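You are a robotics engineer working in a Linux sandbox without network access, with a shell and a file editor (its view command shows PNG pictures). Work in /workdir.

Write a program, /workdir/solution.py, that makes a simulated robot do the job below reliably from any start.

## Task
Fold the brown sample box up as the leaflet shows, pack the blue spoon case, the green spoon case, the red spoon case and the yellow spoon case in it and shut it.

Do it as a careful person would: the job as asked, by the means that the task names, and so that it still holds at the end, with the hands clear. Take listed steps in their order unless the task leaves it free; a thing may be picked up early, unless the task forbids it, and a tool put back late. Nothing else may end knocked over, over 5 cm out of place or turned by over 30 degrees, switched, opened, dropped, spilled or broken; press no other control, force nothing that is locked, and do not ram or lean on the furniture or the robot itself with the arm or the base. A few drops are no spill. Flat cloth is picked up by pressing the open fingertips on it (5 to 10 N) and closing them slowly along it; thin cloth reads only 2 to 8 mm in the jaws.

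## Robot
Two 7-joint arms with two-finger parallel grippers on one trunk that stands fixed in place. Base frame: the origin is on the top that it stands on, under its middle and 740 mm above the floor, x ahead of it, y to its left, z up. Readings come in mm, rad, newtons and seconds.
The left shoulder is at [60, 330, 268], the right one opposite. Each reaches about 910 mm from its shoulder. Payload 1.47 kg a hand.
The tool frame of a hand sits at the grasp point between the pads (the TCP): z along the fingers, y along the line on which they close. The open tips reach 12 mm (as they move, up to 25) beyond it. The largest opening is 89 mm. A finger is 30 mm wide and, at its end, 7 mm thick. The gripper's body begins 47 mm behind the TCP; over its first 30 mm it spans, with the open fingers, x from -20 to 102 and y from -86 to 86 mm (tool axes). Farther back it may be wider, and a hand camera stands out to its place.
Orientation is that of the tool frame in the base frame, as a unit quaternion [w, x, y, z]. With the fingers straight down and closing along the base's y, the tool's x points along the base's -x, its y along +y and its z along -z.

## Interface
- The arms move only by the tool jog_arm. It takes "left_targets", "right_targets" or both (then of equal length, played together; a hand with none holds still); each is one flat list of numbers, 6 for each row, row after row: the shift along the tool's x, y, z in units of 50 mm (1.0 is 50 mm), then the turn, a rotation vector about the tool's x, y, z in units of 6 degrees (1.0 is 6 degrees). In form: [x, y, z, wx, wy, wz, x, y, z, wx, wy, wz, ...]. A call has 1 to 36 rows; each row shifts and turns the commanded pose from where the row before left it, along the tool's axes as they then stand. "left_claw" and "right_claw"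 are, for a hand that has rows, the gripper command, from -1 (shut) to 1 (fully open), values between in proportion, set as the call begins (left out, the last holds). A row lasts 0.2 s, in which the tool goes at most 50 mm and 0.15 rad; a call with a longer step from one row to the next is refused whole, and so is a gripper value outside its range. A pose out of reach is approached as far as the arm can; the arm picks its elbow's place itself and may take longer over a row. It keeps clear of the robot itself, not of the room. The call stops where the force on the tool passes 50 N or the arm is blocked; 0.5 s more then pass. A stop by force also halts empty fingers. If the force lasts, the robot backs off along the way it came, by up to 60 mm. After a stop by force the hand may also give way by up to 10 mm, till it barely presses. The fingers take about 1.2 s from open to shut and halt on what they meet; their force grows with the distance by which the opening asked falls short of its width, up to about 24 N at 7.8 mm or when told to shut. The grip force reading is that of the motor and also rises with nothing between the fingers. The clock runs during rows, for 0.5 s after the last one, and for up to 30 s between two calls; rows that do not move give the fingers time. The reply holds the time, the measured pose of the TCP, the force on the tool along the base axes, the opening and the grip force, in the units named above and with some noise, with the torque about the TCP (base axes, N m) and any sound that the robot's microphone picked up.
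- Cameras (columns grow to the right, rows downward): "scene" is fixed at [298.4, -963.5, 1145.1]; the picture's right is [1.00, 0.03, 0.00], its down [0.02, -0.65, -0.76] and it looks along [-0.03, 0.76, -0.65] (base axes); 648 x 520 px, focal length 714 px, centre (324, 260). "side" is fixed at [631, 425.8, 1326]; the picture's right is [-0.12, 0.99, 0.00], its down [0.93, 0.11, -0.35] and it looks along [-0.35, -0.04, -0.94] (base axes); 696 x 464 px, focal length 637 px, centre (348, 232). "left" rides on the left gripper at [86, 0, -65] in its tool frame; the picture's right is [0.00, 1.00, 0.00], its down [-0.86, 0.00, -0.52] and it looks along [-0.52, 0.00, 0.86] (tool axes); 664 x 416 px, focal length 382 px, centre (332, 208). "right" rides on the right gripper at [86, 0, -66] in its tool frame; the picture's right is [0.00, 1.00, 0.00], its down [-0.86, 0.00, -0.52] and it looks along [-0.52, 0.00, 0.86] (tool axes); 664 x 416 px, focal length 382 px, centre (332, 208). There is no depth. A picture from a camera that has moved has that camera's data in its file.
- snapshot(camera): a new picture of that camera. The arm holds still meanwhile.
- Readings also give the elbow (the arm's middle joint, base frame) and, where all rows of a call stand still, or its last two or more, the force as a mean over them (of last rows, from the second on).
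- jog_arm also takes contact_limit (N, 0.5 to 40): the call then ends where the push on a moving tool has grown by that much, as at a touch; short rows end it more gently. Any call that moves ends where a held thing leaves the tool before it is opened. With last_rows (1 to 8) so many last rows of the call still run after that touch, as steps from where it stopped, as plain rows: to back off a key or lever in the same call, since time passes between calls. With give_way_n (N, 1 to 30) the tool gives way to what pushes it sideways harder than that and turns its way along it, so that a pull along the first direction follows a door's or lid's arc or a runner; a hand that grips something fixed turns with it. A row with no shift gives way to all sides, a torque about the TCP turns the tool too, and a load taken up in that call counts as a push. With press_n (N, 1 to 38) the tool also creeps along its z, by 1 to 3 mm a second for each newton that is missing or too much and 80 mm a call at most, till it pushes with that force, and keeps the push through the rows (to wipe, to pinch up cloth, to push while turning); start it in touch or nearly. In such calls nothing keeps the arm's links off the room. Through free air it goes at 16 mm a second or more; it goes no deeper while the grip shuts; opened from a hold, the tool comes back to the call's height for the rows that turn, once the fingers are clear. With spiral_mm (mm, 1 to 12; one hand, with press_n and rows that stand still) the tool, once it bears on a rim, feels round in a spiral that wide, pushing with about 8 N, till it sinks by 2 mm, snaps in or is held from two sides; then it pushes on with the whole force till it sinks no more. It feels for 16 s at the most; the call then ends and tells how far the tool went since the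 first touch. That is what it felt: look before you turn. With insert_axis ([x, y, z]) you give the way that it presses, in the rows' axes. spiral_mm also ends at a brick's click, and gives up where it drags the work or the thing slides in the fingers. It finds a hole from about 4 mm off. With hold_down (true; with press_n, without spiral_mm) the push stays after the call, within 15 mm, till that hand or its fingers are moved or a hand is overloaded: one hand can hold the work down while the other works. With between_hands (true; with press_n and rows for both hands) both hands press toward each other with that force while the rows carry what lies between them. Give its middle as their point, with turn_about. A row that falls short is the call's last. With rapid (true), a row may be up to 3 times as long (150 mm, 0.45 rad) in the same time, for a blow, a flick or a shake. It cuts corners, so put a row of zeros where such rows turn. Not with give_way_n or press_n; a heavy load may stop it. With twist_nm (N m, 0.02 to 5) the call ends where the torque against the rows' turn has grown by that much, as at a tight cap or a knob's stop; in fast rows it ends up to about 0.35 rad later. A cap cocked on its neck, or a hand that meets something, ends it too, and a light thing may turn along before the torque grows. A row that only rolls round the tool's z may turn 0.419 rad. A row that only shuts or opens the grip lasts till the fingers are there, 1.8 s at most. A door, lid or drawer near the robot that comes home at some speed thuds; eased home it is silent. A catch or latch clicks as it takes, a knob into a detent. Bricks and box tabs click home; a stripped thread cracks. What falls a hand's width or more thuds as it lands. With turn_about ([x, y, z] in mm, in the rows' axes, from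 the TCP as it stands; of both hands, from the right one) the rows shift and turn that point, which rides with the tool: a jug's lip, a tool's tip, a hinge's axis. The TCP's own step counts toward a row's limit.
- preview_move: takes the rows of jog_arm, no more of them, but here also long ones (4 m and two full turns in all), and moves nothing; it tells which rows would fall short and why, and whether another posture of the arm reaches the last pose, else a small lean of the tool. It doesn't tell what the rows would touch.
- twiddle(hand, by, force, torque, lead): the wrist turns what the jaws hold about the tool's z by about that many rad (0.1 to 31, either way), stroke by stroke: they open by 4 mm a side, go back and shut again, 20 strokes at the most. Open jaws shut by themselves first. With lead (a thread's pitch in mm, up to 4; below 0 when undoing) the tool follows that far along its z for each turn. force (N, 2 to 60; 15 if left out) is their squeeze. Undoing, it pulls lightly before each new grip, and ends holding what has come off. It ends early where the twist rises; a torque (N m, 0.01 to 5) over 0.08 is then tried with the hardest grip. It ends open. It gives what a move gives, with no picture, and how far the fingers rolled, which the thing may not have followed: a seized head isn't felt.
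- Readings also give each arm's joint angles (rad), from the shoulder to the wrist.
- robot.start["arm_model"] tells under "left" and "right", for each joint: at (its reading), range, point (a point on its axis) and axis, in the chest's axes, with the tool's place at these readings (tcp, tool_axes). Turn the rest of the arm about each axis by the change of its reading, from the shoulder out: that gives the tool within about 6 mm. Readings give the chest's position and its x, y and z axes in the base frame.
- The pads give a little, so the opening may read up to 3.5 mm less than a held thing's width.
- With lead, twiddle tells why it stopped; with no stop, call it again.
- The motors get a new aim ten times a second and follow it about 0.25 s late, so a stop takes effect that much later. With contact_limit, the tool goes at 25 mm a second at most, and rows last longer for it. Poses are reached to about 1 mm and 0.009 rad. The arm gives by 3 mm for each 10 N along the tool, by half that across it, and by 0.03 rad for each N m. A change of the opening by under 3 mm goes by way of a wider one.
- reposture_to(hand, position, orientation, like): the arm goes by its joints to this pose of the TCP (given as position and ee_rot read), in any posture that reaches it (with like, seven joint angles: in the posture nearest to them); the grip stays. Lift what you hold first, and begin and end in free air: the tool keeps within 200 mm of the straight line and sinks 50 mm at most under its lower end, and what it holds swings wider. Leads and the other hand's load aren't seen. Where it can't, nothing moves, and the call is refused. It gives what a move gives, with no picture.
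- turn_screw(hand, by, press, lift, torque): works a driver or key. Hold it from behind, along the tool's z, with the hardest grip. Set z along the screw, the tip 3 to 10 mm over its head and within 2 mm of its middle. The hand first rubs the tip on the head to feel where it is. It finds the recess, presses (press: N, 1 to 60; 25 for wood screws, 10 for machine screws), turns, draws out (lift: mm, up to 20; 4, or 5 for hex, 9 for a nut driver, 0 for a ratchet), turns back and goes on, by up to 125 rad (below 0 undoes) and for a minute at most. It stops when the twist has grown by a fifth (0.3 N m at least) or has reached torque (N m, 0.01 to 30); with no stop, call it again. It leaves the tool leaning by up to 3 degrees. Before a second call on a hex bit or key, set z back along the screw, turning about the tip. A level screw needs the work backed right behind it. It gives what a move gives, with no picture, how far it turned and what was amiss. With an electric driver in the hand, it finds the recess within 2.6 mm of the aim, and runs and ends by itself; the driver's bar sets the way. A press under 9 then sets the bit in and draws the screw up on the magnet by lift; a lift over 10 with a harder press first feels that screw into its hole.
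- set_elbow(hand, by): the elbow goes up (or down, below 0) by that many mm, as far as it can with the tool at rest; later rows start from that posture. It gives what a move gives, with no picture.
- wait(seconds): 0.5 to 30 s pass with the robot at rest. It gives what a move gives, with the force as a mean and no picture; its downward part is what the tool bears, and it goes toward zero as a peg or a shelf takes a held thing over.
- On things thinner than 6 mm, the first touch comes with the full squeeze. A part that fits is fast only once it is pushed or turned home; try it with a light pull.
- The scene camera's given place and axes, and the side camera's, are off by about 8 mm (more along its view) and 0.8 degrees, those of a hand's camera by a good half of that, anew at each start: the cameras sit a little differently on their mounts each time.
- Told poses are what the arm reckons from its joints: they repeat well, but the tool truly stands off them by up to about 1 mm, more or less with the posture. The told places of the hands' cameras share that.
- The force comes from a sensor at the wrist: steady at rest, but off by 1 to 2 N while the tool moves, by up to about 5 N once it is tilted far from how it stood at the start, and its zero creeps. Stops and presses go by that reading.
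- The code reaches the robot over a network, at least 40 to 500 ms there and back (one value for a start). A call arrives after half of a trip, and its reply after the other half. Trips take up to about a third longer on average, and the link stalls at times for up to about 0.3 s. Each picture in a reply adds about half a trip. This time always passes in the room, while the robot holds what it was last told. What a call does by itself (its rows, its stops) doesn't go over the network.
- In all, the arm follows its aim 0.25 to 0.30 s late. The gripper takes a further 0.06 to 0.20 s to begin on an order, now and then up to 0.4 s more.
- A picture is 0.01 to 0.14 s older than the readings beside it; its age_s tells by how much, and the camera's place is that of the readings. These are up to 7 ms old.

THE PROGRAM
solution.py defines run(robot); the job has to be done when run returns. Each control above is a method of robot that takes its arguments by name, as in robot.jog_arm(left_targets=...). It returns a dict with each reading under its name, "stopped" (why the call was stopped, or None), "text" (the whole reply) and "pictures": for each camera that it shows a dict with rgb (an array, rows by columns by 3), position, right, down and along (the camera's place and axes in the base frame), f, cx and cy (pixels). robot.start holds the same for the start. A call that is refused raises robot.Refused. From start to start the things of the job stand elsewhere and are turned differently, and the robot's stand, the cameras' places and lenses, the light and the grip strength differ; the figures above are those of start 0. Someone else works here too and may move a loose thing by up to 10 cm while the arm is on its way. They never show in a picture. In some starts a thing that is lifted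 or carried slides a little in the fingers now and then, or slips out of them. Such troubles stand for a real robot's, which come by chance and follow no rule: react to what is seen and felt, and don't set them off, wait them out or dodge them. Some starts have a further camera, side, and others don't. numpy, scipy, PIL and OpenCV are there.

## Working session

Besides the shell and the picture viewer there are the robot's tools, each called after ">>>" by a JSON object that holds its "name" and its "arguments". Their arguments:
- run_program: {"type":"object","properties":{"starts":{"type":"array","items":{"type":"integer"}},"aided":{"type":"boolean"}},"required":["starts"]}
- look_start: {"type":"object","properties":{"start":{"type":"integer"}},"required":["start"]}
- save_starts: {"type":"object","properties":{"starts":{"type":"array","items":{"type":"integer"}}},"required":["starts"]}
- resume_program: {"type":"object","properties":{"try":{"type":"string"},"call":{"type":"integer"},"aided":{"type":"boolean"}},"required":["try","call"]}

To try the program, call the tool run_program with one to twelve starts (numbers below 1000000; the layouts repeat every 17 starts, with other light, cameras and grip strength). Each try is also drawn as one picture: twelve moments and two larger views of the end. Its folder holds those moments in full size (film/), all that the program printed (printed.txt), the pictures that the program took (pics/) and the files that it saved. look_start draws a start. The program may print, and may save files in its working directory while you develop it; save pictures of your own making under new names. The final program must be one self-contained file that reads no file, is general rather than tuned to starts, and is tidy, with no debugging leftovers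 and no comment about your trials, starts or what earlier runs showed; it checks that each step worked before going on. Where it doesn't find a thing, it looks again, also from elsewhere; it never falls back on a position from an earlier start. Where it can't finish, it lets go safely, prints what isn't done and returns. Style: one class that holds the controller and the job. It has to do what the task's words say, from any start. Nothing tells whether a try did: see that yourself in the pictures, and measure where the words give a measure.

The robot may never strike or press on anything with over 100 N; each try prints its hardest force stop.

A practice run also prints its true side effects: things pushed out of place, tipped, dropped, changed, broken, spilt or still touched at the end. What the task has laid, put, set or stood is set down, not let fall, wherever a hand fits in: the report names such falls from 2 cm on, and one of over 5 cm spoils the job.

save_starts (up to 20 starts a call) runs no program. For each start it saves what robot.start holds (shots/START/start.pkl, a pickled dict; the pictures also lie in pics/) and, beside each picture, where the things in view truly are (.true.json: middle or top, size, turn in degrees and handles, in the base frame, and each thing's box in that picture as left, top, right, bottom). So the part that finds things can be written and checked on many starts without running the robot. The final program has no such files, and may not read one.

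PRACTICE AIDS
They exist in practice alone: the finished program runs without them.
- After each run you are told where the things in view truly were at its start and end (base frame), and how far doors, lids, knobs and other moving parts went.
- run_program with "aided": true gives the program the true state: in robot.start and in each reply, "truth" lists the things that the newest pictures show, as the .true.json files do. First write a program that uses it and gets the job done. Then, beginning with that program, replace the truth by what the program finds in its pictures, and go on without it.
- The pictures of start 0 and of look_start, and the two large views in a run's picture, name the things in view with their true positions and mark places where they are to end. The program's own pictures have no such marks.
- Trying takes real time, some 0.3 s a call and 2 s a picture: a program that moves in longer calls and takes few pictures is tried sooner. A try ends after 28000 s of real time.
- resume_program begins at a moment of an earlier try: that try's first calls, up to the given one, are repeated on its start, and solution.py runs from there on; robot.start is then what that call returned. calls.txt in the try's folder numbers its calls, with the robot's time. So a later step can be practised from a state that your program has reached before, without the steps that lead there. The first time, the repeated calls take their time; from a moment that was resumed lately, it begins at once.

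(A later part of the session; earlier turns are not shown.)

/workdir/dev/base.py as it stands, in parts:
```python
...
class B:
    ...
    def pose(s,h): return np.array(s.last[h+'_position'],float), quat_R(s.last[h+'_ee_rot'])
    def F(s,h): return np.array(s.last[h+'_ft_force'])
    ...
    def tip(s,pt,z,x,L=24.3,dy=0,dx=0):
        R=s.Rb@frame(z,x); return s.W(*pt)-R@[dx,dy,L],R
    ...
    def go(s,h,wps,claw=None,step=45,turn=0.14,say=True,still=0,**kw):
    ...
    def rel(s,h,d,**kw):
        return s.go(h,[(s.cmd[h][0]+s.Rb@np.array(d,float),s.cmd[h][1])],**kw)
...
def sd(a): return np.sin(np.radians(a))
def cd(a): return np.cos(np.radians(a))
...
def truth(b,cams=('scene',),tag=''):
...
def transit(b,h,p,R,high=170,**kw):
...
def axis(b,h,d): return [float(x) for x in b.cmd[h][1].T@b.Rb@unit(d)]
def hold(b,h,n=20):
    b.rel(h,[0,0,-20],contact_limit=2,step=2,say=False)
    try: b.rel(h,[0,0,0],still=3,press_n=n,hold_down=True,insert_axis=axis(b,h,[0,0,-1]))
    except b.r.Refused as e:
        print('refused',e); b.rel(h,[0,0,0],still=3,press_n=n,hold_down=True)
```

>>> {"name": "run_program", "arguments": {"starts": [10], "aided": true}}

```text
start 10: the program ran to its end; ended at 38 s after 17 calls; force stops 0; side effects: sample box is still touched; picture: runs/014_start10/film.png
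truly, at the start (base frame, mm): brown sample box middle [240.0, 2.0, 2.0], turned 112.0 degrees; blue spoon case middle [291.0, 291.0, 14.0], turned 94.0 degrees; brown sample box inside top [239.0, 2.0, 3.0], turned 112.0 degrees; green spoon case middle [289.0, 389.0, 14.0], turned 89.0 degrees; red spoon case middle [217.0, 289.0, 14.0], turned 87.0 degrees; yellow spoon case middle [215.0, 387.0, 14.0], turned 93.0 degrees; blue t-shirt middle [19.0, 601.0, 22.0], its own corners (two of the hem, then the upper outer ends) [[-140.0, 710.0, 40.0], [130.0, 701.0, 34.0], [176.0, 578.0, 20.0], [-119.0, 555.0, 36.0]], the middle of its top edge [54.0, 476.0, 44.0], 23% lying open; laundry basket middle [15.0, 600.0, 25.0], turned 90.0 degrees; brown sample box inner wall middle [374.0, 55.0, 2.0], turned to -0.0 degrees (shut 90.0, open 0.0); brown sample box wall top middle [349.0, 46.0, 2.0], turned to -0.0 degrees (shut 90.0, open 0.0); brown sample box left front ear middle [369.0, -70.0, 2.0], turned to -0.0 degrees (shut 90.0, open 0.0); brown sample box front wall middle [324.0, 36.0, 2.0], turned to -0.0 degrees (shut 90.0, open 0.0); brown sample box left side middle [283.0, -105.0, 2.0], turned to 0.0 degrees (shut 90.0, open 0.0); brown sample box right front ear middle [284.0, 143.0, 2.0], turned to -0.0 degrees (shut 90.0, open 0.0); steel tray middle [253.0, 339.0, 6.0], turned 91.0 degrees; brown sample box right side middle [198.0, 109.0, 2.0], turned to 0.0 degrees (shut 90.0, open 0.0)
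truly, at the end (base frame, mm): brown sample box middle [242.0, 1.0, 2.0], turned 112.0 degrees; blue spoon case middle [291.0, 291.0, 14.0], turned 94.0 degrees; brown sample box inside top [240.0, 0.0, 3.0], turned 112.0 degrees; green spoon case middle [289.0, 389.0, 14.0], turned 89.0 degrees; red spoon case middle [217.0, 289.0, 14.0], turned 87.0 degrees; yellow spoon case middle [215.0, 387.0, 14.0], turned 93.0 degrees; brown sample box left side middle [284.0, -106.0, 2.0], turned to 0.3 degrees (shut 90.0, open 0.0); brown sample box right side middle [199.0, 108.0, 2.0], turned to 0.1 degrees (shut 90.0, open 0.0); brown sample box back wall middle [158.0, -33.0, 2.0], turned to 0.1 degrees (shut 90.0, open 0.0); brown sample box left back ear middle [201.0, -139.0, 2.0], turned to 0.1 degrees (shut 90.0, open 0.0); brown sample box front wall middle [326.0, 34.0, 2.0], turned to 0.0 degrees (shut 90.0, open 0.0); brown sample box left front ear middle [370.0, -72.0, 2.0], turned to 0.0 degrees (shut 90.0, open 0.0); brown sample box wall top middle [351.0, 44.0, 2.0], turned to -0.0 degrees (shut 90.0, open 0.0); brown sample box right back ear middle [116.0, 75.0, 2.0], turned to 0.1 degrees (shut 90.0, open 0.0); brown sample box right front ear middle [285.0, 142.0, 2.0], turned to 0.0 degrees (shut 90.0, open 0.0); brown sample box inner wall middle [375.0, 54.0, 2.0], turned to -0.0 degrees (shut 90.0, open 0.0)
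truly, parts that move: brown sample box inner wall turns from 90 (shut) to 0 (open) degrees: -0 at the start, -0 to -0 on the way, -0 at the end; brown sample box wall top turns from 90 (shut) to 0 (open) degrees: -0 at the start, -0 to -0 on the way, -0 at the end; brown sample box left front ear turns from 90 (shut) to 0 (open) degrees: -0 at the start, -0 to -0 on the way, 0 at the end; brown sample box front wall turns from 90 (shut) to 0 (open) degrees: -0 at the start, -0 to -0 on the way, 0 at the end; brown sample box left side turns from 90 (shut) to 0 (open) degrees: 0 at the start, 0 to 7.6 on the way, 0.3 at the end; brown sample box right front ear turns from 90 (shut) to 0 (open) degrees: -0 at the start, -0 to -0 on the way, 0 at the end; brown sample box right side turns from 90 (shut) to 0 (open) degrees: 0 at the start, 0 to 0.1 on the way, 0.1 at the end; brown sample box left back ear turns from 90 (shut) to 0 (open) degrees: 0 at the start, 0 to 0.1 on the way, 0.1 at the end
  T  [240.0, 2.0, 2.0] 112.0 tilt 0 
l [ 0.5 29.9 27.2] err [ 0.5 -0.2 13.4] F [0.1 0.4 0.5] gap 0.0 stopped in row 6 (left
l [ 0.8 28.6 26.2] err [ 0.2 -1.3 -1. ] F [-3.  11.3 31.5] gap 0.0 
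r [  -1.2 -152.5   24.4] err [0.1 0.1 6.8] F [-0.  -0.1  0.4] gap 0.0 stopped in row 7 (righ
r [  -1.1 -146.3   24.5] err [  0.1 -13.8   0.1] F [-0.  -1.2 -0.2] gap 0.0 stopped in row 9 (righ
r [  -1.1 -145.    24.6] err [0.  1.4 0.1] F [  0.8 -11.6   1.4] gap 0.0 
[  -1.2 -142.1   31.3] [ 3.2 -7.9 -0.8] [  0.2  -8.1 -56.7] None
  T  [241.0, 1.0, 2.0] 112.0 tilt 0 LS=8
[  -0.7 -130.    37.1] [-0.1  0.  -0.4] [  0.1 -15.  -55.3] None
  T  [242.0, 1.0, 2.0] 112.0 tilt 0 
[  -2.8 -113.2   38.6] [ 0.  -0.4  0.3] [  0.3 -21.9 -52.9] None
  T  [242.0, 1.0, 2.0] 112.0 tilt 0 
  T  [242.0, 1.0, 2.0] 112.0 tilt 0
```

```bash
cd /workdir; cat > dev/e6.py <<'EOF'
def lift(b,h,edge,n,Lv,N,deg,lean=3,first=False):
    n=np.array(n,float); z=np.array([0,0,-cd(lean)])-n*sd(lean)   # n points inward
    x=np.cross(n,[0,0,-1]); 
    if x[0]+x[1]*.5>0: x=-x
    pt=np.array(edge,float)-n*13+[0,0,8]
    transit(b,h,*b.tip(pt,z,x),claw=-1,say=False,high=90)
    if first:
        transit(b,'left',*b.tip((0,25,10),[0,-sd(12),-cd(12)],[-1,0,0]),claw=-1,say=False)
        hold(b,'left',36)
    b.rel(h,[0,0,-15],contact_limit=2,step=1.5,say=False)
    b.rel(h,n*20,contact_limit=3,step=1)
    ax=axis(b,h,n)
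    b.rel(h,[0,0,0],still=3,press_n=N,insert_axis=ax)
    p,R=b.pose(h); tip=p+R[:,2]*24.3; c=tip+b.Rb@(n*(Lv+6.5)); c[2]=1.5
    w=R.T@b.Rb@np.cross([0,0,1],n)
    k=int(deg/2.5)
    b.last=b.r.jog_arm(right_targets=([0,0,0]+list(w*2.5/6))*k,turn_about=list(R.T@(c-p)),press_n=N,insert_axis=ax); b.cmd[h]=b.pose(h)
    print(b.Rb.T@(b.pose(h)[0]-b.O),b.Rb.T@b.F(h),b.Rb.T@b.pose(h)[1][:,2]*57.3,b.last['stopped'],b.Rb.T@b.F('left'))
    truth(b,('right',),'held')
    b.rel(h,-n*15+[0,0,5],say=False); b.rel(h,[0,0,40],say=False); return truth(b,('right','scene'))
def run(robot):
    b=B(robot); truth(b)
    h='right'; D=[0,0,-1];X=[-1,0,0]
    T=lift(b,h,(0,-138.5,0),(0,1,0),47,21,22,first=True)
    if T['brown sample box left side']['now']<5:
        T=lift(b,h,(0,-138.5,0),(0,1,0),47,21,22,lean=10)
    if T['brown sample box left side']['now']<5:
        T=lift(b,h,(123.5,-110,0),(-1,0,0),60,10,30)
        return
    b.go(h,[b.tip((0,-160,40),D,X),b.tip((0,-155,1),D,X)],say=False)
    b.rel(h,[0,20,0],contact_limit=3,step=1)
    b.rel(h,[0,3.5,0],still=1)
    for a in (30,45,60):
        b.go(h,[b.tip((0,-91.5-6-47*cd(a)+4,47*sd(a)*.8-6),D,X)],step=3,still=2); truth(b,('right',))
    for a in (90,105,120,135):
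        zt=28 if a<125 else 22
        v=-91.5-8+(zt*np.tan(np.radians(a-90)))
        b.go(h,[b.tip((0,v,zt),D,X)],step=5,still=2); truth(b,('right',),'held')
        b.rel(h,[0,-35,0],step=8,say=False); truth(b,('right',),'free')
        if a>=105 and b.T['brown sample box left side']['now']>95: break
    robot.wait(seconds=10); truth(b,('right',),'10s')
EOF
cat dev/base.py dev/e6.py > solution.py
```

```text
(no output)
```

>>> {"name": "run_program", "arguments": {"starts": [10], "aided": true}}

```text
start 10: the program ran to its end; ended at 66 s after 35 calls; force stops 1, the hardest at 55 N; side effects: sample box is still touched; picture: runs/015_start10/film.png
truly, at the start (base frame, mm): brown sample box middle [240.0, 2.0, 2.0], turned 112.0 degrees; blue spoon case middle [291.0, 291.0, 14.0], turned 94.0 degrees; brown sample box inside top [239.0, 2.0, 3.0], turned 112.0 degrees; green spoon case middle [289.0, 389.0, 14.0], turned 89.0 degrees; red spoon case middle [217.0, 289.0, 14.0], turned 87.0 degrees; yellow spoon case middle [215.0, 387.0, 14.0], turned 93.0 degrees; blue t-shirt middle [19.0, 601.0, 22.0], its own corners (two of the hem, then the upper outer ends) [[-140.0, 710.0, 40.0], [130.0, 701.0, 34.0], [176.0, 578.0, 20.0], [-119.0, 555.0, 36.0]], the middle of its top edge [54.0, 476.0, 44.0], 23% lying open; laundry basket middle [15.0, 600.0, 25.0], turned 90.0 degrees; brown sample box inner wall middle [374.0, 55.0, 2.0], turned to -0.0 degrees (shut 90.0, open 0.0); brown sample box wall top middle [349.0, 46.0, 2.0], turned to -0.0 degrees (shut 90.0, open 0.0); brown sample box left front ear middle [369.0, -70.0, 2.0], turned to -0.0 degrees (shut 90.0, open 0.0); brown sample box front wall middle [324.0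, 36.0, 2.0], turned to -0.0 degrees (shut 90.0, open 0.0); brown sample box left side middle [283.0, -105.0, 2.0], turned to 0.0 degrees (shut 90.0, open 0.0); brown sample box right front ear middle [284.0, 143.0, 2.0], turned to -0.0 degrees (shut 90.0, open 0.0); steel tray middle [253.0, 339.0, 6.0], turned 91.0 degrees; brown sample box right side middle [198.0, 109.0, 2.0], turned to 0.0 degrees (shut 90.0, open 0.0)
truly, at the end (base frame, mm): brown sample box middle [241.0, -4.0, 2.0], turned 112.0 degrees; blue spoon case middle [291.0, 291.0, 14.0], turned 94.0 degrees; brown sample box inside top [240.0, -4.0, 3.0], turned 112.0 degrees; green spoon case middle [289.0, 389.0, 14.0], turned 89.0 degrees; red spoon case middle [217.0, 289.0, 14.0], turned 87.0 degrees; yellow spoon case middle [215.0, 387.0, 14.0], turned 93.0 degrees; brown sample box right side middle [199.0, 104.0, 2.0], turned to 0.7 degrees (shut 90.0, open 0.0); brown sample box front wall middle [325.0, 30.0, 2.0], turned to 0.1 degrees (shut 90.0, open 0.0); brown sample box back wall middle [157.0, -37.0, 2.0], turned to 0.0 degrees (shut 90.0, open 0.0); brown sample box wall top middle [350.0, 39.0, 2.0], turned to -0.0 degrees (shut 90.0, open 0.0); brown sample box right front ear middle [285.0, 137.0, 2.0], turned to 0.2 degrees (shut 90.0, open 0.0); brown sample box right back ear middle [115.0, 70.0, 2.0], turned to 0.3 degrees (shut 90.0, open 0.0); brown sample box left back ear middle [200.0, -143.0, 2.0], turned to 0.3 degrees (shut 90.0, open 0.0); brown sample box inner wall middle [375.0, 49.0, 2.0], turned to -0.0 degrees (shut 90.0, open 0.0); brown sample box left side middle [283.0, -111.0, 2.0], turned to 0.1 degrees (shut 90.0, open 0.0); brown sample box left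 lid wing middle [114.0, -166.0, 2.0], turned to 0.0 degrees (shut 90.0, open 0.0)
truly, parts that move: brown sample box inner wall turns from 90 (shut) to 0 (open) degrees: -0 at the start, -0 to -0 on the way, -0 at the end; brown sample box wall top turns from 90 (shut) to 0 (open) degrees: -0 at the start, -0 to -0 on the way, -0 at the end; brown sample box left front ear turns from 90 (shut) to 0 (open) degrees: -0 at the start, -0 to 0.1 on the way, 0 at the end; brown sample box front wall turns from 90 (shut) to 0 (open) degrees: -0 at the start, -0 to 0.1 on the way, 0.1 at the end; brown sample box left side turns from 90 (shut) to 0 (open) degrees: 0 at the start, 0 to 0.1 on the way, 0.1 at the end; brown sample box right front ear turns from 90 (shut) to 0 (open) degrees: -0 at the start, -0 to 0.2 on the way, 0.2 at the end; brown sample box right side turns from 90 (shut) to 0 (open) degrees: 0 at the start, 0 to 0.7 on the way, 0.7 at the end; brown sample box left back ear turns from 90 (shut) to 0 (open) degrees: 0 at the start, 0 to 0.3 on the way, 0.3 at the end
  T  [240.0, 2.0, 2.0] 112.0 tilt 0 
l [ 1.  30.  27.5] err [ 1.  -0.  13.7] F [0.1 0.4 0.7] gap 0.0 stopped in row 6 (left
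l [ 1.3 28.1 26.1] err [ 0.3 -1.9 -1.4] F [-0.2 15.1 39.6] gap 0.0 
r [  -0.8 -150.6   24.6] err [0.2 0.1 6.8] F [-0.  -0.1  0.3] gap 0.0 stopped in row 7 (righ
r [  -0.7 -145.9   24.6] err [  0.1 -15.3   0. ] F [ 0.2 -1.4 -0.1] gap 0.0 stopped in row 8 (righ
r [  -0.6 -143.6   24.5] err [ 0.   2.2 -0.1] F [  2.8 -19.2   1.5] gap 0.0 
[  -0.6 -122.5   40. ] [0.2 0.5 0.5] [  0.1 -22.3 -52.8] None [-0.  13.1 36. ]
  T held [242.0, 0.0, 1.0] 112.0 tilt 0 
  T  [242.0, 0.0, 1.0] 112.0 tilt 0 
r [  -0.4 -148.3   24.8] err [-0.4 -1.   7.9] F [ 0.3 -0.4  0.5] gap 0.0 stopped in row 7 (righ
r [  -0.2 -141.3   25. ] err [  0.1 -13.    0.2] F [ 0.2 -1.3  0.2] gap 0.0 stopped in row 11 (rig
r [   0.7 -126.2   26.9] err [ 0.9 15.1  1.9] F [ 0.3 -3.9  6.3] gap 0.0 
[  0.5 -93.9  33.4] [ 0.2 -0.2  0.3] [  0.1 -22.9 -52.5] None [-4.6  3.8 37.7]
  T held [242.0, 0.0, 1.0] 112.0 tilt 0 
  T  [242.0, -1.0, 1.0] 112.0 tilt 0 
r [ 18.2 -98.6  89.1] err [-117.    11.4   56.8] F [-5.6 -4.2  3.4] gap 0.0 stopped in row 12 (lef
r [ 20.  -96.8  88.5] err [ 1.8  1.8 14.4] F [-0.1 -0.4  0.2] gap 0.0 stopped in row 3 (righ
r [ -0.1 -96.5  88.7] err [-0.   0.3  0.2] F [ 0.1 -0.   0.3] gap 0.0 
r [-16.7 -96.6  88.5] err [-16.7   0.3   0. ] F [ 0.4 -0.1  0.5] gap 0.0 
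[-108.9  -96.2  100.5] [-0.3 -0.4  0.5] [ 25.8 -17.3 -48.2] None [-0.2  0.3  0.5]
  T held [241.0, -4.0, 2.0] 112.0 tilt 0 RS=1
  T  [241.0, -4.0, 2.0] 112.0 tilt 0 RS=1
```

```bash
cd /workdir; ls; ls runs dev; cat dev/base.py
```

```text
dev
montage.py
pics
runs
shots
solution.py
start0
v
dev:
base.py
e1.py
e2.py
e3.py
e4.py
e5.py
e6.py
model.py
ortho.py
t1.py

runs:
002_start9
003_start10
004_start10
005_start10
006_start10
007_start10
008_start10
009_start10
010_start10
011_start10
012_start10
013_start10
014_start10
015_start10
import numpy as np, cv2, time
from scipy.spatial.transform import Rotation as Rot, Slerp
from PIL import Image
np.set_printoptions(precision=1, suppress=True, linewidth=200)

def unit(v):
    v=np.asarray(v,float); return v/np.linalg.norm(v)
def quat_R(q): return Rot.from_quat([q[1],q[2],q[3],q[0]]).as_matrix()
def R_quat(R):
    q=Rot.from_matrix(R).as_quat(); return [float(q[3]),float(q[0]),float(q[1]),float(q[2])]
def rot(axis,deg): return Rot.from_rotvec(unit(axis)*np.radians(deg)).as_matrix()
def frame(z,x):
    z=unit(z); x=np.asarray(x,float); x=unit(x-z*(x@z)); return np.column_stack([x,np.cross(z,x),z])
DOWN=np.array([[-1.,0,0],[0,1,0],[0,0,-1]])
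class B:
    def __init__(s,robot):
        s.r=robot; s.last=robot.start; s.model=robot.start.get('arm_model') or MODEL; s.cmd={h:s.pose(h) for h in ('left','right')}
    def pose(s,h): return np.array(s.last[h+'_position'],float), quat_R(s.last[h+'_ee_rot'])
    def F(s,h): return np.array(s.last[h+'_ft_force'])
    def W(s,u,v,z): return s.O+s.Rb@[u,v,0]+[0,0,z]
    def tip(s,pt,z,x,L=24.3,dy=0,dx=0):
        R=s.Rb@frame(z,x); return s.W(*pt)-R@[dx,dy,L],R
    def rows(s,h,wps,step=45,turn=0.14):
        p,R=s.cmd[h]; out=[]
        for q,Q in wps:
            q=np.asarray(q,float); Q=R if Q is None else Q
            rv=Rot.from_matrix(R.T@Q).as_rotvec()
            n=max(1,int(np.ceil(max(np.linalg.norm(q-p)/step,np.linalg.norm(rv)/turn))))
            d=(q-p)/n; dR=Rot.from_rotvec(rv/n).as_matrix()
            for i in range(n):
                out.append(list(R.T@d/50)+list(np.degrees(rv/n)/6)); R=R@dR
            p=q;R=Q
        return out,(p,R)
    def go(s,h,wps,claw=None,step=45,turn=0.14,say=True,still=0,**kw):
        rows,end=s.rows(h,wps,step,turn); rows+=[[0]*6]*still
        while rows:
            a={h+'_targets':[float(x) for r in rows[:36] for x in r]}; rows=rows[36:]
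            if claw is not None: a[h+'_claw']=claw
            s.last=s.r.jog_arm(**a,**kw)
            if s.last['stopped']: break
        s.cmd[h]=end
        o='left' if h=='right' else 'right'; s.cmd[o]=s.pose(o)
        if s.last['stopped'] or 'press_n' in kw or 'give_way_n' in kw: s.cmd[h]=s.pose(h)
        err=s.pose(h)[0]-end[0]
        if say or s.last['stopped']:
            print(h[0],s.Rb.T@(s.pose(h)[0]-s.O),'err',s.Rb.T@err,'F',s.Rb.T@s.F(h),'gap',s.last[h+'_finger_gap'],(s.last['stopped'] or '')[:22])
        return s.last
    def rel(s,h,d,**kw):
        return s.go(h,[(s.cmd[h][0]+s.Rb@np.array(d,float),s.cmd[h][1])],**kw)
    def claw(s,h,c,n=6): return s.go(h,[s.cmd[h]],claw=c,still=n)
    def snap(s,c,name=None):
        o=s.r.snapshot(camera=c); p=o['pictures'][c]
        if name: Image.fromarray(p['rgb']).save(name+'.png')
        return o
def sd(a): return np.sin(np.radians(a))
def cd(a): return np.cos(np.radians(a))
SH={'left front ear':'LFE','right front ear':'RFE','left back ear':'LBE','right back ear':'RBE','left side':'LS','right side':'RS','front wall':'FW','wall top':'WT','inner wall':'IW','back wall':'BW','lid':'LID','lid flap':'FL','left lid wing':'LW','right lid wing':'RW'}
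def truth(b,cams=('scene',),tag=''):
    T={}
    for c in cams:
        o=b.r.snapshot(camera=c)
        for t in o['truth']: T[t['name']]=t
    bx=T.get('brown sample box')
    s=' '.join(f"{SH[n[17:]]}={t['now']:.0f}" for n,t in T.items() if 'now' in t and n[17:] in SH and abs(t['now'])>0.5)
    if bx:
        a=np.radians(bx['yaw']-90); b.O=np.array([bx['centre'][0],bx['centre'][1],0.]); b.Rb=rot([0,0,1],bx['yaw']-90)
        print('  T',tag,bx['centre'],bx['yaw'],'tilt',bx['tilt'],s)
    b.T=T
    return T
def tipz(gap): return -30.7+np.sqrt(55.**2-(gap/2-9.6)**2)+0.85
def cl(gap): return float(np.clip(gap/44.4-1,-1,1))
def skew(a): return np.array([[0,-a[2],a[1]],[a[2],0,-a[0]],[-a[1],a[0],0]])
def rotvec(R):
    v=np.array([R[2,1]-R[1,2],R[0,2]-R[2,0],R[1,0]-R[0,1]])/2; s=np.linalg.norm(v); c=(np.trace(R)-1)/2
    if s<1e-6: return v if c>0 else Rot.from_matrix(R).as_rotvec()
    return v*np.arctan2(s,c)/s
class Arm:
    def __init__(s,m,chest):
        s.at=np.array(m['at']); s.lo,s.hi=np.array(m['range']).T
        s.pt=np.array(m['point'])+chest; s.ax=np.array([unit(a) for a in m['axis']])
        s.tcp=np.array(m['tcp'])+chest; s.R=Rot.from_matrix(np.array(m['tool_axes']).T).as_matrix()
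        s.K=[skew(a) for a in s.ax]; s.K2=[k@k for k in s.K]; s.sg=s.ax[0,2]
    def fk(s,q):
        R=np.eye(3); t=np.zeros(3); P=np.empty((7,3)); A=np.empty((7,3))
        for i,d in enumerate(q-s.at):
            P[i]=R@s.pt[i]+t; A[i]=R@s.ax[i]
            R=R@(np.eye(3)+np.sin(d)*s.K[i]+(1-np.cos(d))*s.K2[i]); t=P[i]-R@s.pt[i]
        return R@s.tcp+t,R@s.R,P,A
    def ik(s,p,R,q,iters=60):
        q=np.array(q,float)
        for _ in range(iters):
            c,C,P,A=s.fk(q); e=np.r_[(p-c)/300,rotvec(R@C.T)]
            if np.abs(e).max()<1e-3: return q
            J=np.vstack([np.cross(A,c-P).T/300,A.T]); Ji=J.T@np.linalg.inv(J@J.T+1e-3*np.eye(6))
            d=Ji@e; d*=min(1,.4/np.abs(d).max()); q=q+d
            q[6]=(q[6]+np.pi)%(2*np.pi)-np.pi
            q[:6]=np.clip(q[:6],s.lo[:6]+.02,s.hi[:6]-.02)
        return None
    def solve(s,p,R):
        w=p-R[:,2]*200-s.pt[0]
        return s.ik(p,R,[s.sg*np.arctan2(w[1],w[0]),0,0,2.2,0,1.0,0])
def transit(b,h,p,R,high=170,**kw):
    if not hasattr(b,'arm'): b.arm={k:Arm(b.model[k],np.array([0,0,268.])) for k in ('left','right')}
    A=b.arm[h]; p0,R0=b.cmd[h]; q0=np.array(b.last[h+'_joint angles'])
    a=np.r_[p0[:2],max(p0[2],high)]; e=np.r_[p[:2],max(p[2],high)]
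    qa=A.ik(a,R0,q0); qe=A.solve(e,R)

    n=int(np.abs(qe-qa).max()/.1)+1
    wps=[(a,R0)]
    for t in np.arange(1,n)/n:
        c,C,_,_=A.fk(qa+t*(qe-qa)); c[2]=max(c[2],min(a[2],e[2])); wps.append((c,C))
    b.go(h,wps+[(e,R),(p,R)],**kw)

MODEL={'left': {'at': [-1.50465, -0.26459, -0.0391, 1.98601, -0.0103, 1.41895, 1.60169], 'range': [[-3.05433, 3.05433], [-2.02458, 2.05949], [-3.05433, 3.05433], [-0.05236, 3.15905], [-3.05433, 3.05433], [-1.65806, 3.10669], [-3.05433, 3.05433]], 'point': [[60.0, 330.0, 0.0], [60.0, 330.0, 0.0], [54.9, 253.5, 282.8], [56.2, 304.2, 296.6], [65.9, 654.3, 321.8], [65.9, 654.3, 321.8], [68.2, 730.4, 224.8]], 'axis': [[0.0, 0.0, -1.0], [-0.9978, 0.066, 0.0], [0.0173, 0.261, -0.9652], [-0.9995, 0.0283, -0.0102], [-0.0295, -0.9882, 0.1501], [-0.9996, 0.0298, -0.0001], [-0.0001, -0.0012, 1.0]], 'slides': [False, False, False, False, False, False, False], 'tcp': [68.2, 730.6, 75.0], 'tool_axes': [[-1.0, -0.0011, -0.0001], [-0.0011, 1.0, 0.0012], [0.0001, 0.0012, -1.0]]}, 'right': {'at': [0.76899, 0.11606, 0.1199, 1.73486, -0.01396, 1.29067, -2.2499], 'range': [[-3.05433, 3.05433], [-2.02458, 2.05949], [-3.05433, 3.05433], [-0.05236, 3.15905], [-3.05433, 3.05433], [-1.65806, 3.10669], [-3.05433, 3.05433]], 'point': [[60.0, -330.0, 0.0], [60.0, -330.0, 0.0], [84.4, -306.4, 291.1], [117.2, -265.9, 285.0], [338.2, 6.3, 265.1], [338.2, 6.3, 265.1], [386.0, 65.5, 168.2]], 'axis': [[0.0, 0.0, 1.0], [-0.6954, 0.7187, 0.0], [0.0832, 0.0805, 0.9933], [-0.7758, 0.6309, 0.0139], [0.6035, 0.7482, -0.2756], [-0.7783, 0.6279, 0.0004], [0.0003, 0.001, -1.0]], 'slides': [False, False, False, False, False, False, False], 'tcp': [386.0, 65.7, 18.4], 'tool_axes': [[-1.0, -0.0001, -0.0003], [-0.0001, 1.0, 0.001], [0.0003, 0.001, -1.0]]}}

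def axis(b,h,d): return [float(x) for x in b.cmd[h][1].T@b.Rb@unit(d)]
def hold(b,h,n=20):
    b.rel(h,[0,0,-20],contact_limit=2,step=2,say=False)
    try: b.rel(h,[0,0,0],still=3,press_n=n,hold_down=True,insert_axis=axis(b,h,[0,0,-1]))
    except b.r.Refused as e:
        print('refused',e); b.rel(h,[0,0,0],still=3,press_n=n,hold_down=True)
```

```bash
cd /workdir; cat dev/e6.py; cat shots/10/pics/*scene*.true.json | head -150
```

```text
def lift(b,h,edge,n,Lv,N,deg,lean=3,first=False):
    n=np.array(n,float); z=np.array([0,0,-cd(lean)])-n*sd(lean)   # n points inward
    x=np.cross(n,[0,0,-1]); 
    if x[0]+x[1]*.5>0: x=-x
    pt=np.array(edge,float)-n*13+[0,0,8]
    transit(b,h,*b.tip(pt,z,x),claw=-1,say=False,high=90)
    if first:
        transit(b,'left',*b.tip((0,25,10),[0,-sd(12),-cd(12)],[-1,0,0]),claw=-1,say=False)
        hold(b,'left',36)
    b.rel(h,[0,0,-15],contact_limit=2,step=1.5,say=False)
    b.rel(h,n*20,contact_limit=3,step=1)
    ax=axis(b,h,n)
    b.rel(h,[0,0,0],still=3,press_n=N,insert_axis=ax)
    p,R=b.pose(h); tip=p+R[:,2]*24.3; c=tip+b.Rb@(n*(Lv+6.5)); c[2]=1.5
    w=R.T@b.Rb@np.cross([0,0,1],n)
    k=int(deg/2.5)
    b.last=b.r.jog_arm(right_targets=([0,0,0]+list(w*2.5/6))*k,turn_about=list(R.T@(c-p)),press_n=N,insert_axis=ax); b.cmd[h]=b.pose(h)
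    print(b.Rb.T@(b.pose(h)[0]-b.O),b.Rb.T@b.F(h),b.Rb.T@b.pose(h)[1][:,2]*57.3,b.last['stopped'],b.Rb.T@b.F('left'))
    truth(b,('right',),'held')
    b.rel(h,-n*15+[0,0,5],say=False); b.rel(h,[0,0,40],say=False); return truth(b,('right','scene'))
def run(robot):
    b=B(robot); truth(b)
    h='right'; D=[0,0,-1];X=[-1,0,0]
    T=lift(b,h,(0,-138.5,0),(0,1,0),47,21,22,first=True)
    if T['brown sample box left side']['now']<5:
        T=lift(b,h,(0,-138.5,0),(0,1,0),47,21,22,lean=10)
    if T['brown sample box left side']['now']<5:
        T=lift(b,h,(123.5,-110,0),(-1,0,0),60,10,30)
        return
    b.go(h,[b.tip((0,-160,40),D,X),b.tip((0,-155,1),D,X)],say=False)
    b.rel(h,[0,20,0],contact_limit=3,step=1)
    b.rel(h,[0,3.5,0],still=1)
    for a in (30,45,60):
        b.go(h,[b.tip((0,-91.5-6-47*cd(a)+4,47*sd(a)*.8-6),D,X)],step=3,still=2); truth(b,('right',))
    for a in (90,105,120,135):
        zt=28 if a<125 else 22
        v=-91.5-8+(zt*np.tan(np.radians(a-90)))
        b.go(h,[b.tip((0,v,zt),D,X)],step=5,still=2); truth(b,('right',),'held')
        b.rel(h,[0,-35,0],step=8,say=False); truth(b,('right',),'free')
        if a>=105 and b.T['brown sample box left side']['now']>95: break
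    robot.wait(seconds=10); truth(b,('right',),'10s')
{"time_s": 0.0, "things": [{"name": "brown sample box", "centre": [240.0, 2.0, 2.0], "size": [183.0, 133.0, 3.0], "yaw": 112.0, "tilt": 0, "foot_top_z": [0.0, 3.0], "box": [193, 303, 313, 389]}, {"name": "blue spoon case", "centre": [291.0, 291.0, 14.0], "size": [62.0, 36.0, 19.0], "yaw": 94.0, "tilt": 0, "foot_top_z": [4.0, 23.0], "box": [372, 267, 407, 296]}, {"name": "brown sample box inside", "top": [239.0, 2.0, 3.0], "size": [156.0, 96.0], "yaw": 112.0}, {"name": "green spoon case", "centre": [289.0, 389.0, 14.0], "size": [62.0, 36.0, 19.0], "yaw": 89.0, "tilt": 0, "foot_top_z": [4.0, 23.0], "box": [406, 249, 439, 274]}, {"name": "red spoon case", "centre": [217.0, 289.0, 14.0], "size": [62.0, 36.0, 19.0], "yaw": 87.0, "tilt": 0, "foot_top_z": [4.0, 23.0], "box": [344, 254, 378, 279]}, {"name": "yellow spoon case", "centre": [215.0, 387.0, 14.0], "size": [62.0, 36.0, 19.0], "yaw": 93.0, "tilt": 0, "foot_top_z": [4.0, 23.0], "box": [378, 234, 410, 259]}, {"name": "blue t-shirt", "centre": [19.0, 601.0, 22.0], "corners": [[149.0, 471.0, 11.0], [152.0, 729.0, 14.0], [-145.0, 728.0, 6.0], [-115.0, 475.0, 5.0]], "top_z": 73.0, "own_corners": [[-140.0, 710.0, 40.0], [130.0, 701.0, 34.0], [176.0, 578.0, 20.0], [-119.0, 555.0, 36.0]], "lies_open": 0.23, "neck": [54.0, 476.0, 44.0], "box": [390, 141, 470, 209]}, {"name": "laundry basket", "centre": [15.0, 600.0, 25.0], "size": [265.0, 330.0, 50.0], "yaw": 90.0, "tilt": 0, "foot_top_z": [0.0, 50.0], "box": [357, 133, 482, 228]}, {"name": "brown sample box inner wall", "centre": [374.0, 55.0, 2.0], "handles": [[388.0, 61.0, 2.0]], "moves": "turns", "axis": [0.37, -0.93, 0.0], "pivot": [352.0, 47.0, 2.0], "now": -0.0, "shut_open": [90.0, 0.0], "box": [294, 332, 363, 407]}, {"name":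 "brown sample box wall top", "centre": [349.0, 46.0, 2.0], "moves": "turns", "axis": [0.37, -0.93, 0.0], "pivot": [346.0, 44.0, 2.0], "now": -0.0, "shut_open": [90.0, 0.0], "box": [291, 330, 340, 399]}, {"name": "brown sample box left front ear", "centre": [369.0, -70.0, 2.0], "handles": [[386.0, -53.0, 2.0]], "moves": "turns", "axis": [0.37, -0.93, 0.0], "pivot": [342.0, -82.0, 2.0], "now": -0.0, "shut_open": [90.0, 0.0], "box": [248, 389, 294, 416]}, {"name": "brown sample box front wall", "centre": [324.0, 36.0, 2.0], "moves": "turns", "axis": [0.37, -0.93, 0.0], "pivot": [302.0, 27.0, 2.0], "now": -0.0, "shut_open": [90.0, 0.0], "box": [263, 322, 338, 399]}, {"name": "brown sample box left side", "centre": [283.0, -105.0, 2.0], "moves": "turns", "axis": [-0.93, -0.37, 0.0], "pivot": [274.0, -83.0, 2.0], "now": 0.0, "shut_open": [90.0, 0.0], "box": [179, 365, 262, 409]}, {"name": "brown sample box right front ear", "centre": [284.0, 143.0, 2.0], "handles": [[307.0, 148.0, 2.0]], "moves": "turns", "axis": [0.37, -0.93, 0.0], "pivot": [256.0, 133.0, 2.0], "now": -0.0, "shut_open": [90.0, 0.0], "box": [312, 308, 350, 331]}, {"name": "steel tray", "centre": [253.0, 339.0, 6.0], "size": [220.0, 170.0, 12.0], "yaw": 91.0, "tilt": 0, "foot_top_z": [0.0, 12.0], "box": [325, 229, 458, 310]}, {"name": "brown sample box right side", "centre": [198.0, 109.0, 2.0], "moves": "turns", "axis": [0.93, 0.37, 0.0], "pivot": [207.0, 87.0, 2.0], "now": 0.0, "shut_open": [90.0, 0.0], "box": [250, 289, 323, 322]}]}
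```

View /workdir/start0/pics/000_scene.png

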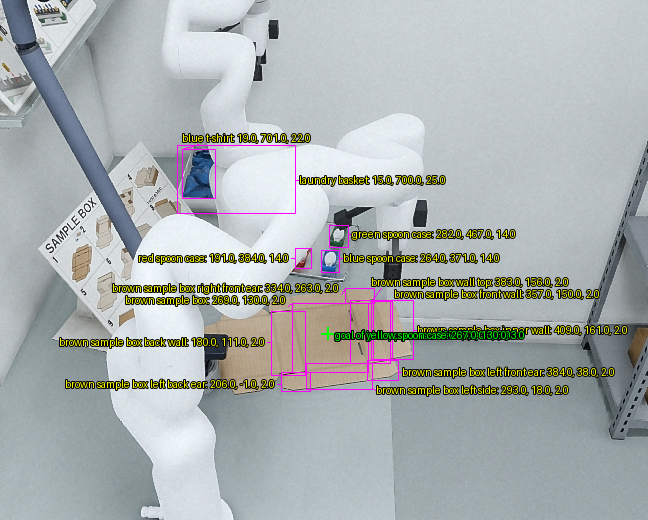

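```bash
cd /workdir; ls v | head -80; ls runs/006_start10 runs/006_start10/pics | head -50; cat runs/006_start10/printed.txt | head -80
```

```text
m1.png
m2.png
runs/006_start10:
calls.txt
film
film.png
pics
printed.txt
solution.py

runs/006_start10/pics:
000_left.json
000_left.png
000_right.json
000_right.png
000_scene.json
000_scene.png
000_side.json
000_side.png
001_scene.json
001_scene.png
018_scene.json
018_scene.png
021_scene.json
021_scene.png
025_scene.json
025_scene.png
029_scene.json
029_scene.png
031_scene.json
031_scene.png
033_scene.json
033_scene.png
037_scene.json
037_scene.png
039_scene.json
039_scene.png
043_scene.json
043_scene.png
045_scene.json
045_scene.png
049_scene.json
049_scene.png
051_scene.json
051_scene.png
057_scene.json
057_scene.png
060_scene.json
060_scene.png
  T  [240.0, 2.0, 2.0] 112.0 tilt 0 
  q right [0.91, -0.53, -0.24, 2.69, -0.14, 0.97, -2.74]
r [  -1.3 -155.3   34.2] err [-1.3 -0.3 -0.1] F [-0.1  0.1  0. ] gap 0.0 
  got [0.583, -0.11, 0.094, 2.843, 0.023, 0.41, -2.869]
  q left [1.21, -0.78, -0.22, 2.93, -0.18, 0.73, -1.61]
l [-0.4 75.8 36.7] err [-0.4 -0.5  1.2] F [-0.1  0.2 -0.3] gap 0.0 
  got [1.21, -0.188, -0.115, 3.049, 0.312, 0.024, -1.977]
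l [-0.5 75.5 27.2] err [-0.5 -0.8 11.7] F [-0.1  0.1  1.4] gap 0.0 stopped in row 7 (left hand): the force on the tool changed by as much as was asked; the c
l [-0.4 74.6 26. ] err [ 0.1 -0.9  3.8] F [-5.  17.1 45.2] gap 0.0 
r [  -0.6 -155.1   24.3] err [-0.6 -0.1  5. ] F [ 0.2 -0.1  0.3] gap 0.0 stopped in row 9 (right hand): the force on the tool changed by as much as was asked; the 
r [  -0.6 -155.    24.3] err [0.  0.1 0.3] F [-0.1 -0.1  0.3] gap 0.0 
r [  -0.4 -147.2   24.3] err [  0.3 -12.1   0.3] F [-0.2 -0.1  0.7] gap 0.0 stopped in row 10 (right hand): the force on the tool changed by as much as was asked; the
r [  -0.7 -146.8   24.3] err [-0.3 -0.7  0. ] F [ 0.8 -2.5  0.7] gap 0.0 
r [  -0.2 -146.8   27.8] err [ 0.1 -0.8 -0.6] F [-0.7 -2.1 -0.5] gap 0.0 
r [  -0.5 -146.    32.2] err [-0.2 -0.6 -0.3] F [ 0.4 -3.6 -0.8] gap 0.0 
  T  [242.0, 1.0, 3.0] 112.0 tilt 1 LS=4 RS=1
r [  -1.9 -143.2   39.4] err [-0.  -1.6 -1. ] F [ 0.2 -6.8 -0.7] gap 0.0 
r [  -2.4 -141.2   47.4] err [-0.5 -3.  -0.4] F [ 0.2 -9.6 -0.7] gap 0.0 
  T  [241.0, 1.0, 6.0] 111.0 tilt 3 LS=14 RS=3 BW=1
r [   1.5 -131.1   56.3] err [ 0.   0.1 -0.7] F [-0.2 -0.2  0.1] gap 0.0 
r [   0.9 -121.7   60.5] err [-0.6 -0.3 -0.3] F [ 0.  -0.2  0.2] gap 0.0 
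  T  [241.0, 1.0, 2.0] 111.0 tilt 0 RS=1 LS=8
r [   0.9 -110.7   60.3] err [-0.6 -0.6 -0.7] F [ 0.2 -0.1  0.2] gap 0.0 
r [  0.5 -98.8  57.1] err [-1.  -1.  -1.1] F [0.  0.1 0.2] gap 0.0 
  T  [241.0, 1.0, 2.0] 111.0 tilt 0 RS=1 LS=8
r [  0.5 -98.8  57.1] err [-1.  -1.  -1.1] F [0.  0.1 0.1] gap 0.0 
  T held [241.0, 1.0, 2.0] 111.0 tilt 0 RS=1 LS=8
  T free [241.0, 1.0, 2.0] 111.0 tilt 0 RS=1 LS=8
r [  0.4 -86.4  58.2] err [-1.1 -0.5  0. ] F [-0.1 -0.4  0.3] gap 0.0 
  T held [241.0, 1.0, 2.0] 111.0 tilt 0 RS=1 LS=8
  T free [241.0, 1.0, 2.0] 111.0 tilt 0 RS=1 LS=8
r [  0.7 -76.4  57.3] err [-0.8 -0.5 -0.9] F [ 0.2 -0.2  0.5] gap 0.0 
  T held [241.0, 1.0, 2.0] 111.0 tilt 0 RS=1 LS=8
  T free [241.0, 1.0, 2.0] 111.0 tilt 0 RS=1 LS=8
r [ -0.7 -68.8  57.5] err [-2.2 -0.9 -0.7] F [ 0.1 -0.   0.6] gap 0.0 
  T held [241.0, 1.0, 2.0] 111.0 tilt 0 RS=1 LS=8
  T free [241.0, 1.0, 2.0] 111.0 tilt 0 RS=1 LS=8
  T 30s [242.0, 0.0, 2.0] 111.0 tilt 0 RS=1 LS=8
  T 60s [242.0, 0.0, 2.0] 111.0 tilt 0 RS=1 LS=8
```

```bash
cd /workdir; cat > dev/e7.py <<'EOF'
def ang(b,n): return b.T['brown sample box '+n]['now']
def arc_lift(b,h,edge,n,Lv,N,deg,a0=0,ds=1.2):
    n=np.array(n,float); z=np.array([0,0,-1.])
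    x=np.cross(n,[0,0,-1])
    if x[0]+x[1]*.5>0: x=-x
    pt=np.array(edge,float)-n*13+[0,0,8]
    b.go(h,[b.tip(pt+[0,0,30],z,x),b.tip(pt,z,x)],say=False)
    b.rel(h,[0,0,-15],contact_limit=2,step=1.5,say=False)
    b.rel(h,n*25,contact_limit=2.5,step=1)
    ax=axis(b,h,n)
    p,R=b.pose(h)
    k=int(np.radians(deg-a0)*Lv/ds)
    wps=[(p,R)]*2+[(p+b.Rb@(n*Lv*(cd(a0)-cd(a))+[0,0,Lv*(sd(a)-sd(a0))]),R) for a in np.linspace(a0,deg,k+1)[1:]]
    b.go(h,wps,press_n=N,insert_axis=ax)
    truth(b,('right',),'held')
    b.rel(h,-n*25,say=False); b.rel(h,[0,0,30],say=False); return truth(b,('right','scene'))
def run(robot):
    b=B(robot); truth(b)
    h='right'; D=[0,0,-1];X=[-1,0,0]
    transit(b,h,*b.tip((137,-110,50),D,[0,-1,0]),claw=-1,say=False,high=150)
    transit(b,'left',*b.tip((-30,55,10),[0,-sd(15),-cd(15)],[-1,0,0]),claw=-1,say=False)
    hold(b,'left',30)
    for N in (6,10,4):
        a0=ang(b,'left front ear') if 'brown sample box left front ear' in b.T else 0
        arc_lift(b,h,(123.5,-112,0),(-1,0,0),60,N,a0+36,a0)
        if ang(b,'left front ear')>20: break
    a=ang(b,'left front ear')
    if a<15: return
    b.go(h,[b.tip((100,-155,60),D,X),b.tip((100,-152,2),D,X)],say=False)
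    b.rel(h,[0,20,0],contact_limit=2.5,step=1)
    p,R=b.pose(h); r=np.array([45.5,40*sd(a)])
    for t0,t1 in ((0,15),(15,30),(30,45)):
        wps=[]
        for t in np.linspace(t0,t1,6)[1:]:
            q=np.array([r[0]*cd(t)-r[1]*sd(t),r[0]*sd(t)+r[1]*cd(t)])-r
            wps.append((p+b.Rb@[0,-q[0]+2,q[1]],R))
        b.go(h,wps); truth(b,('right',),'held')
    b.rel(h,[0,-40,0],say=False); truth(b,('right','scene'),'free')
    b.go(h,[b.tip((20,-160,25),D,X)],say=False)
    for a in (60,75,90,105,120):
        zt=25
        v=-91.5-8-(47*cd(a) if a<90 else 0)+(zt*np.tan(np.radians(a-90)) if a>90 else 0)
        b.go(h,[b.tip((20,v,zt),D,X)],step=5,still=2); truth(b,('right',),'held')
        b.rel(h,[0,-35,0],step=8,say=False); truth(b,('right',),'free')
        if ang(b,'left side')>90: break
    robot.wait(seconds=20); truth(b,('right',),'20s')
EOF
cat dev/base.py dev/e7.py > solution.py
```

```text
(no output)
```

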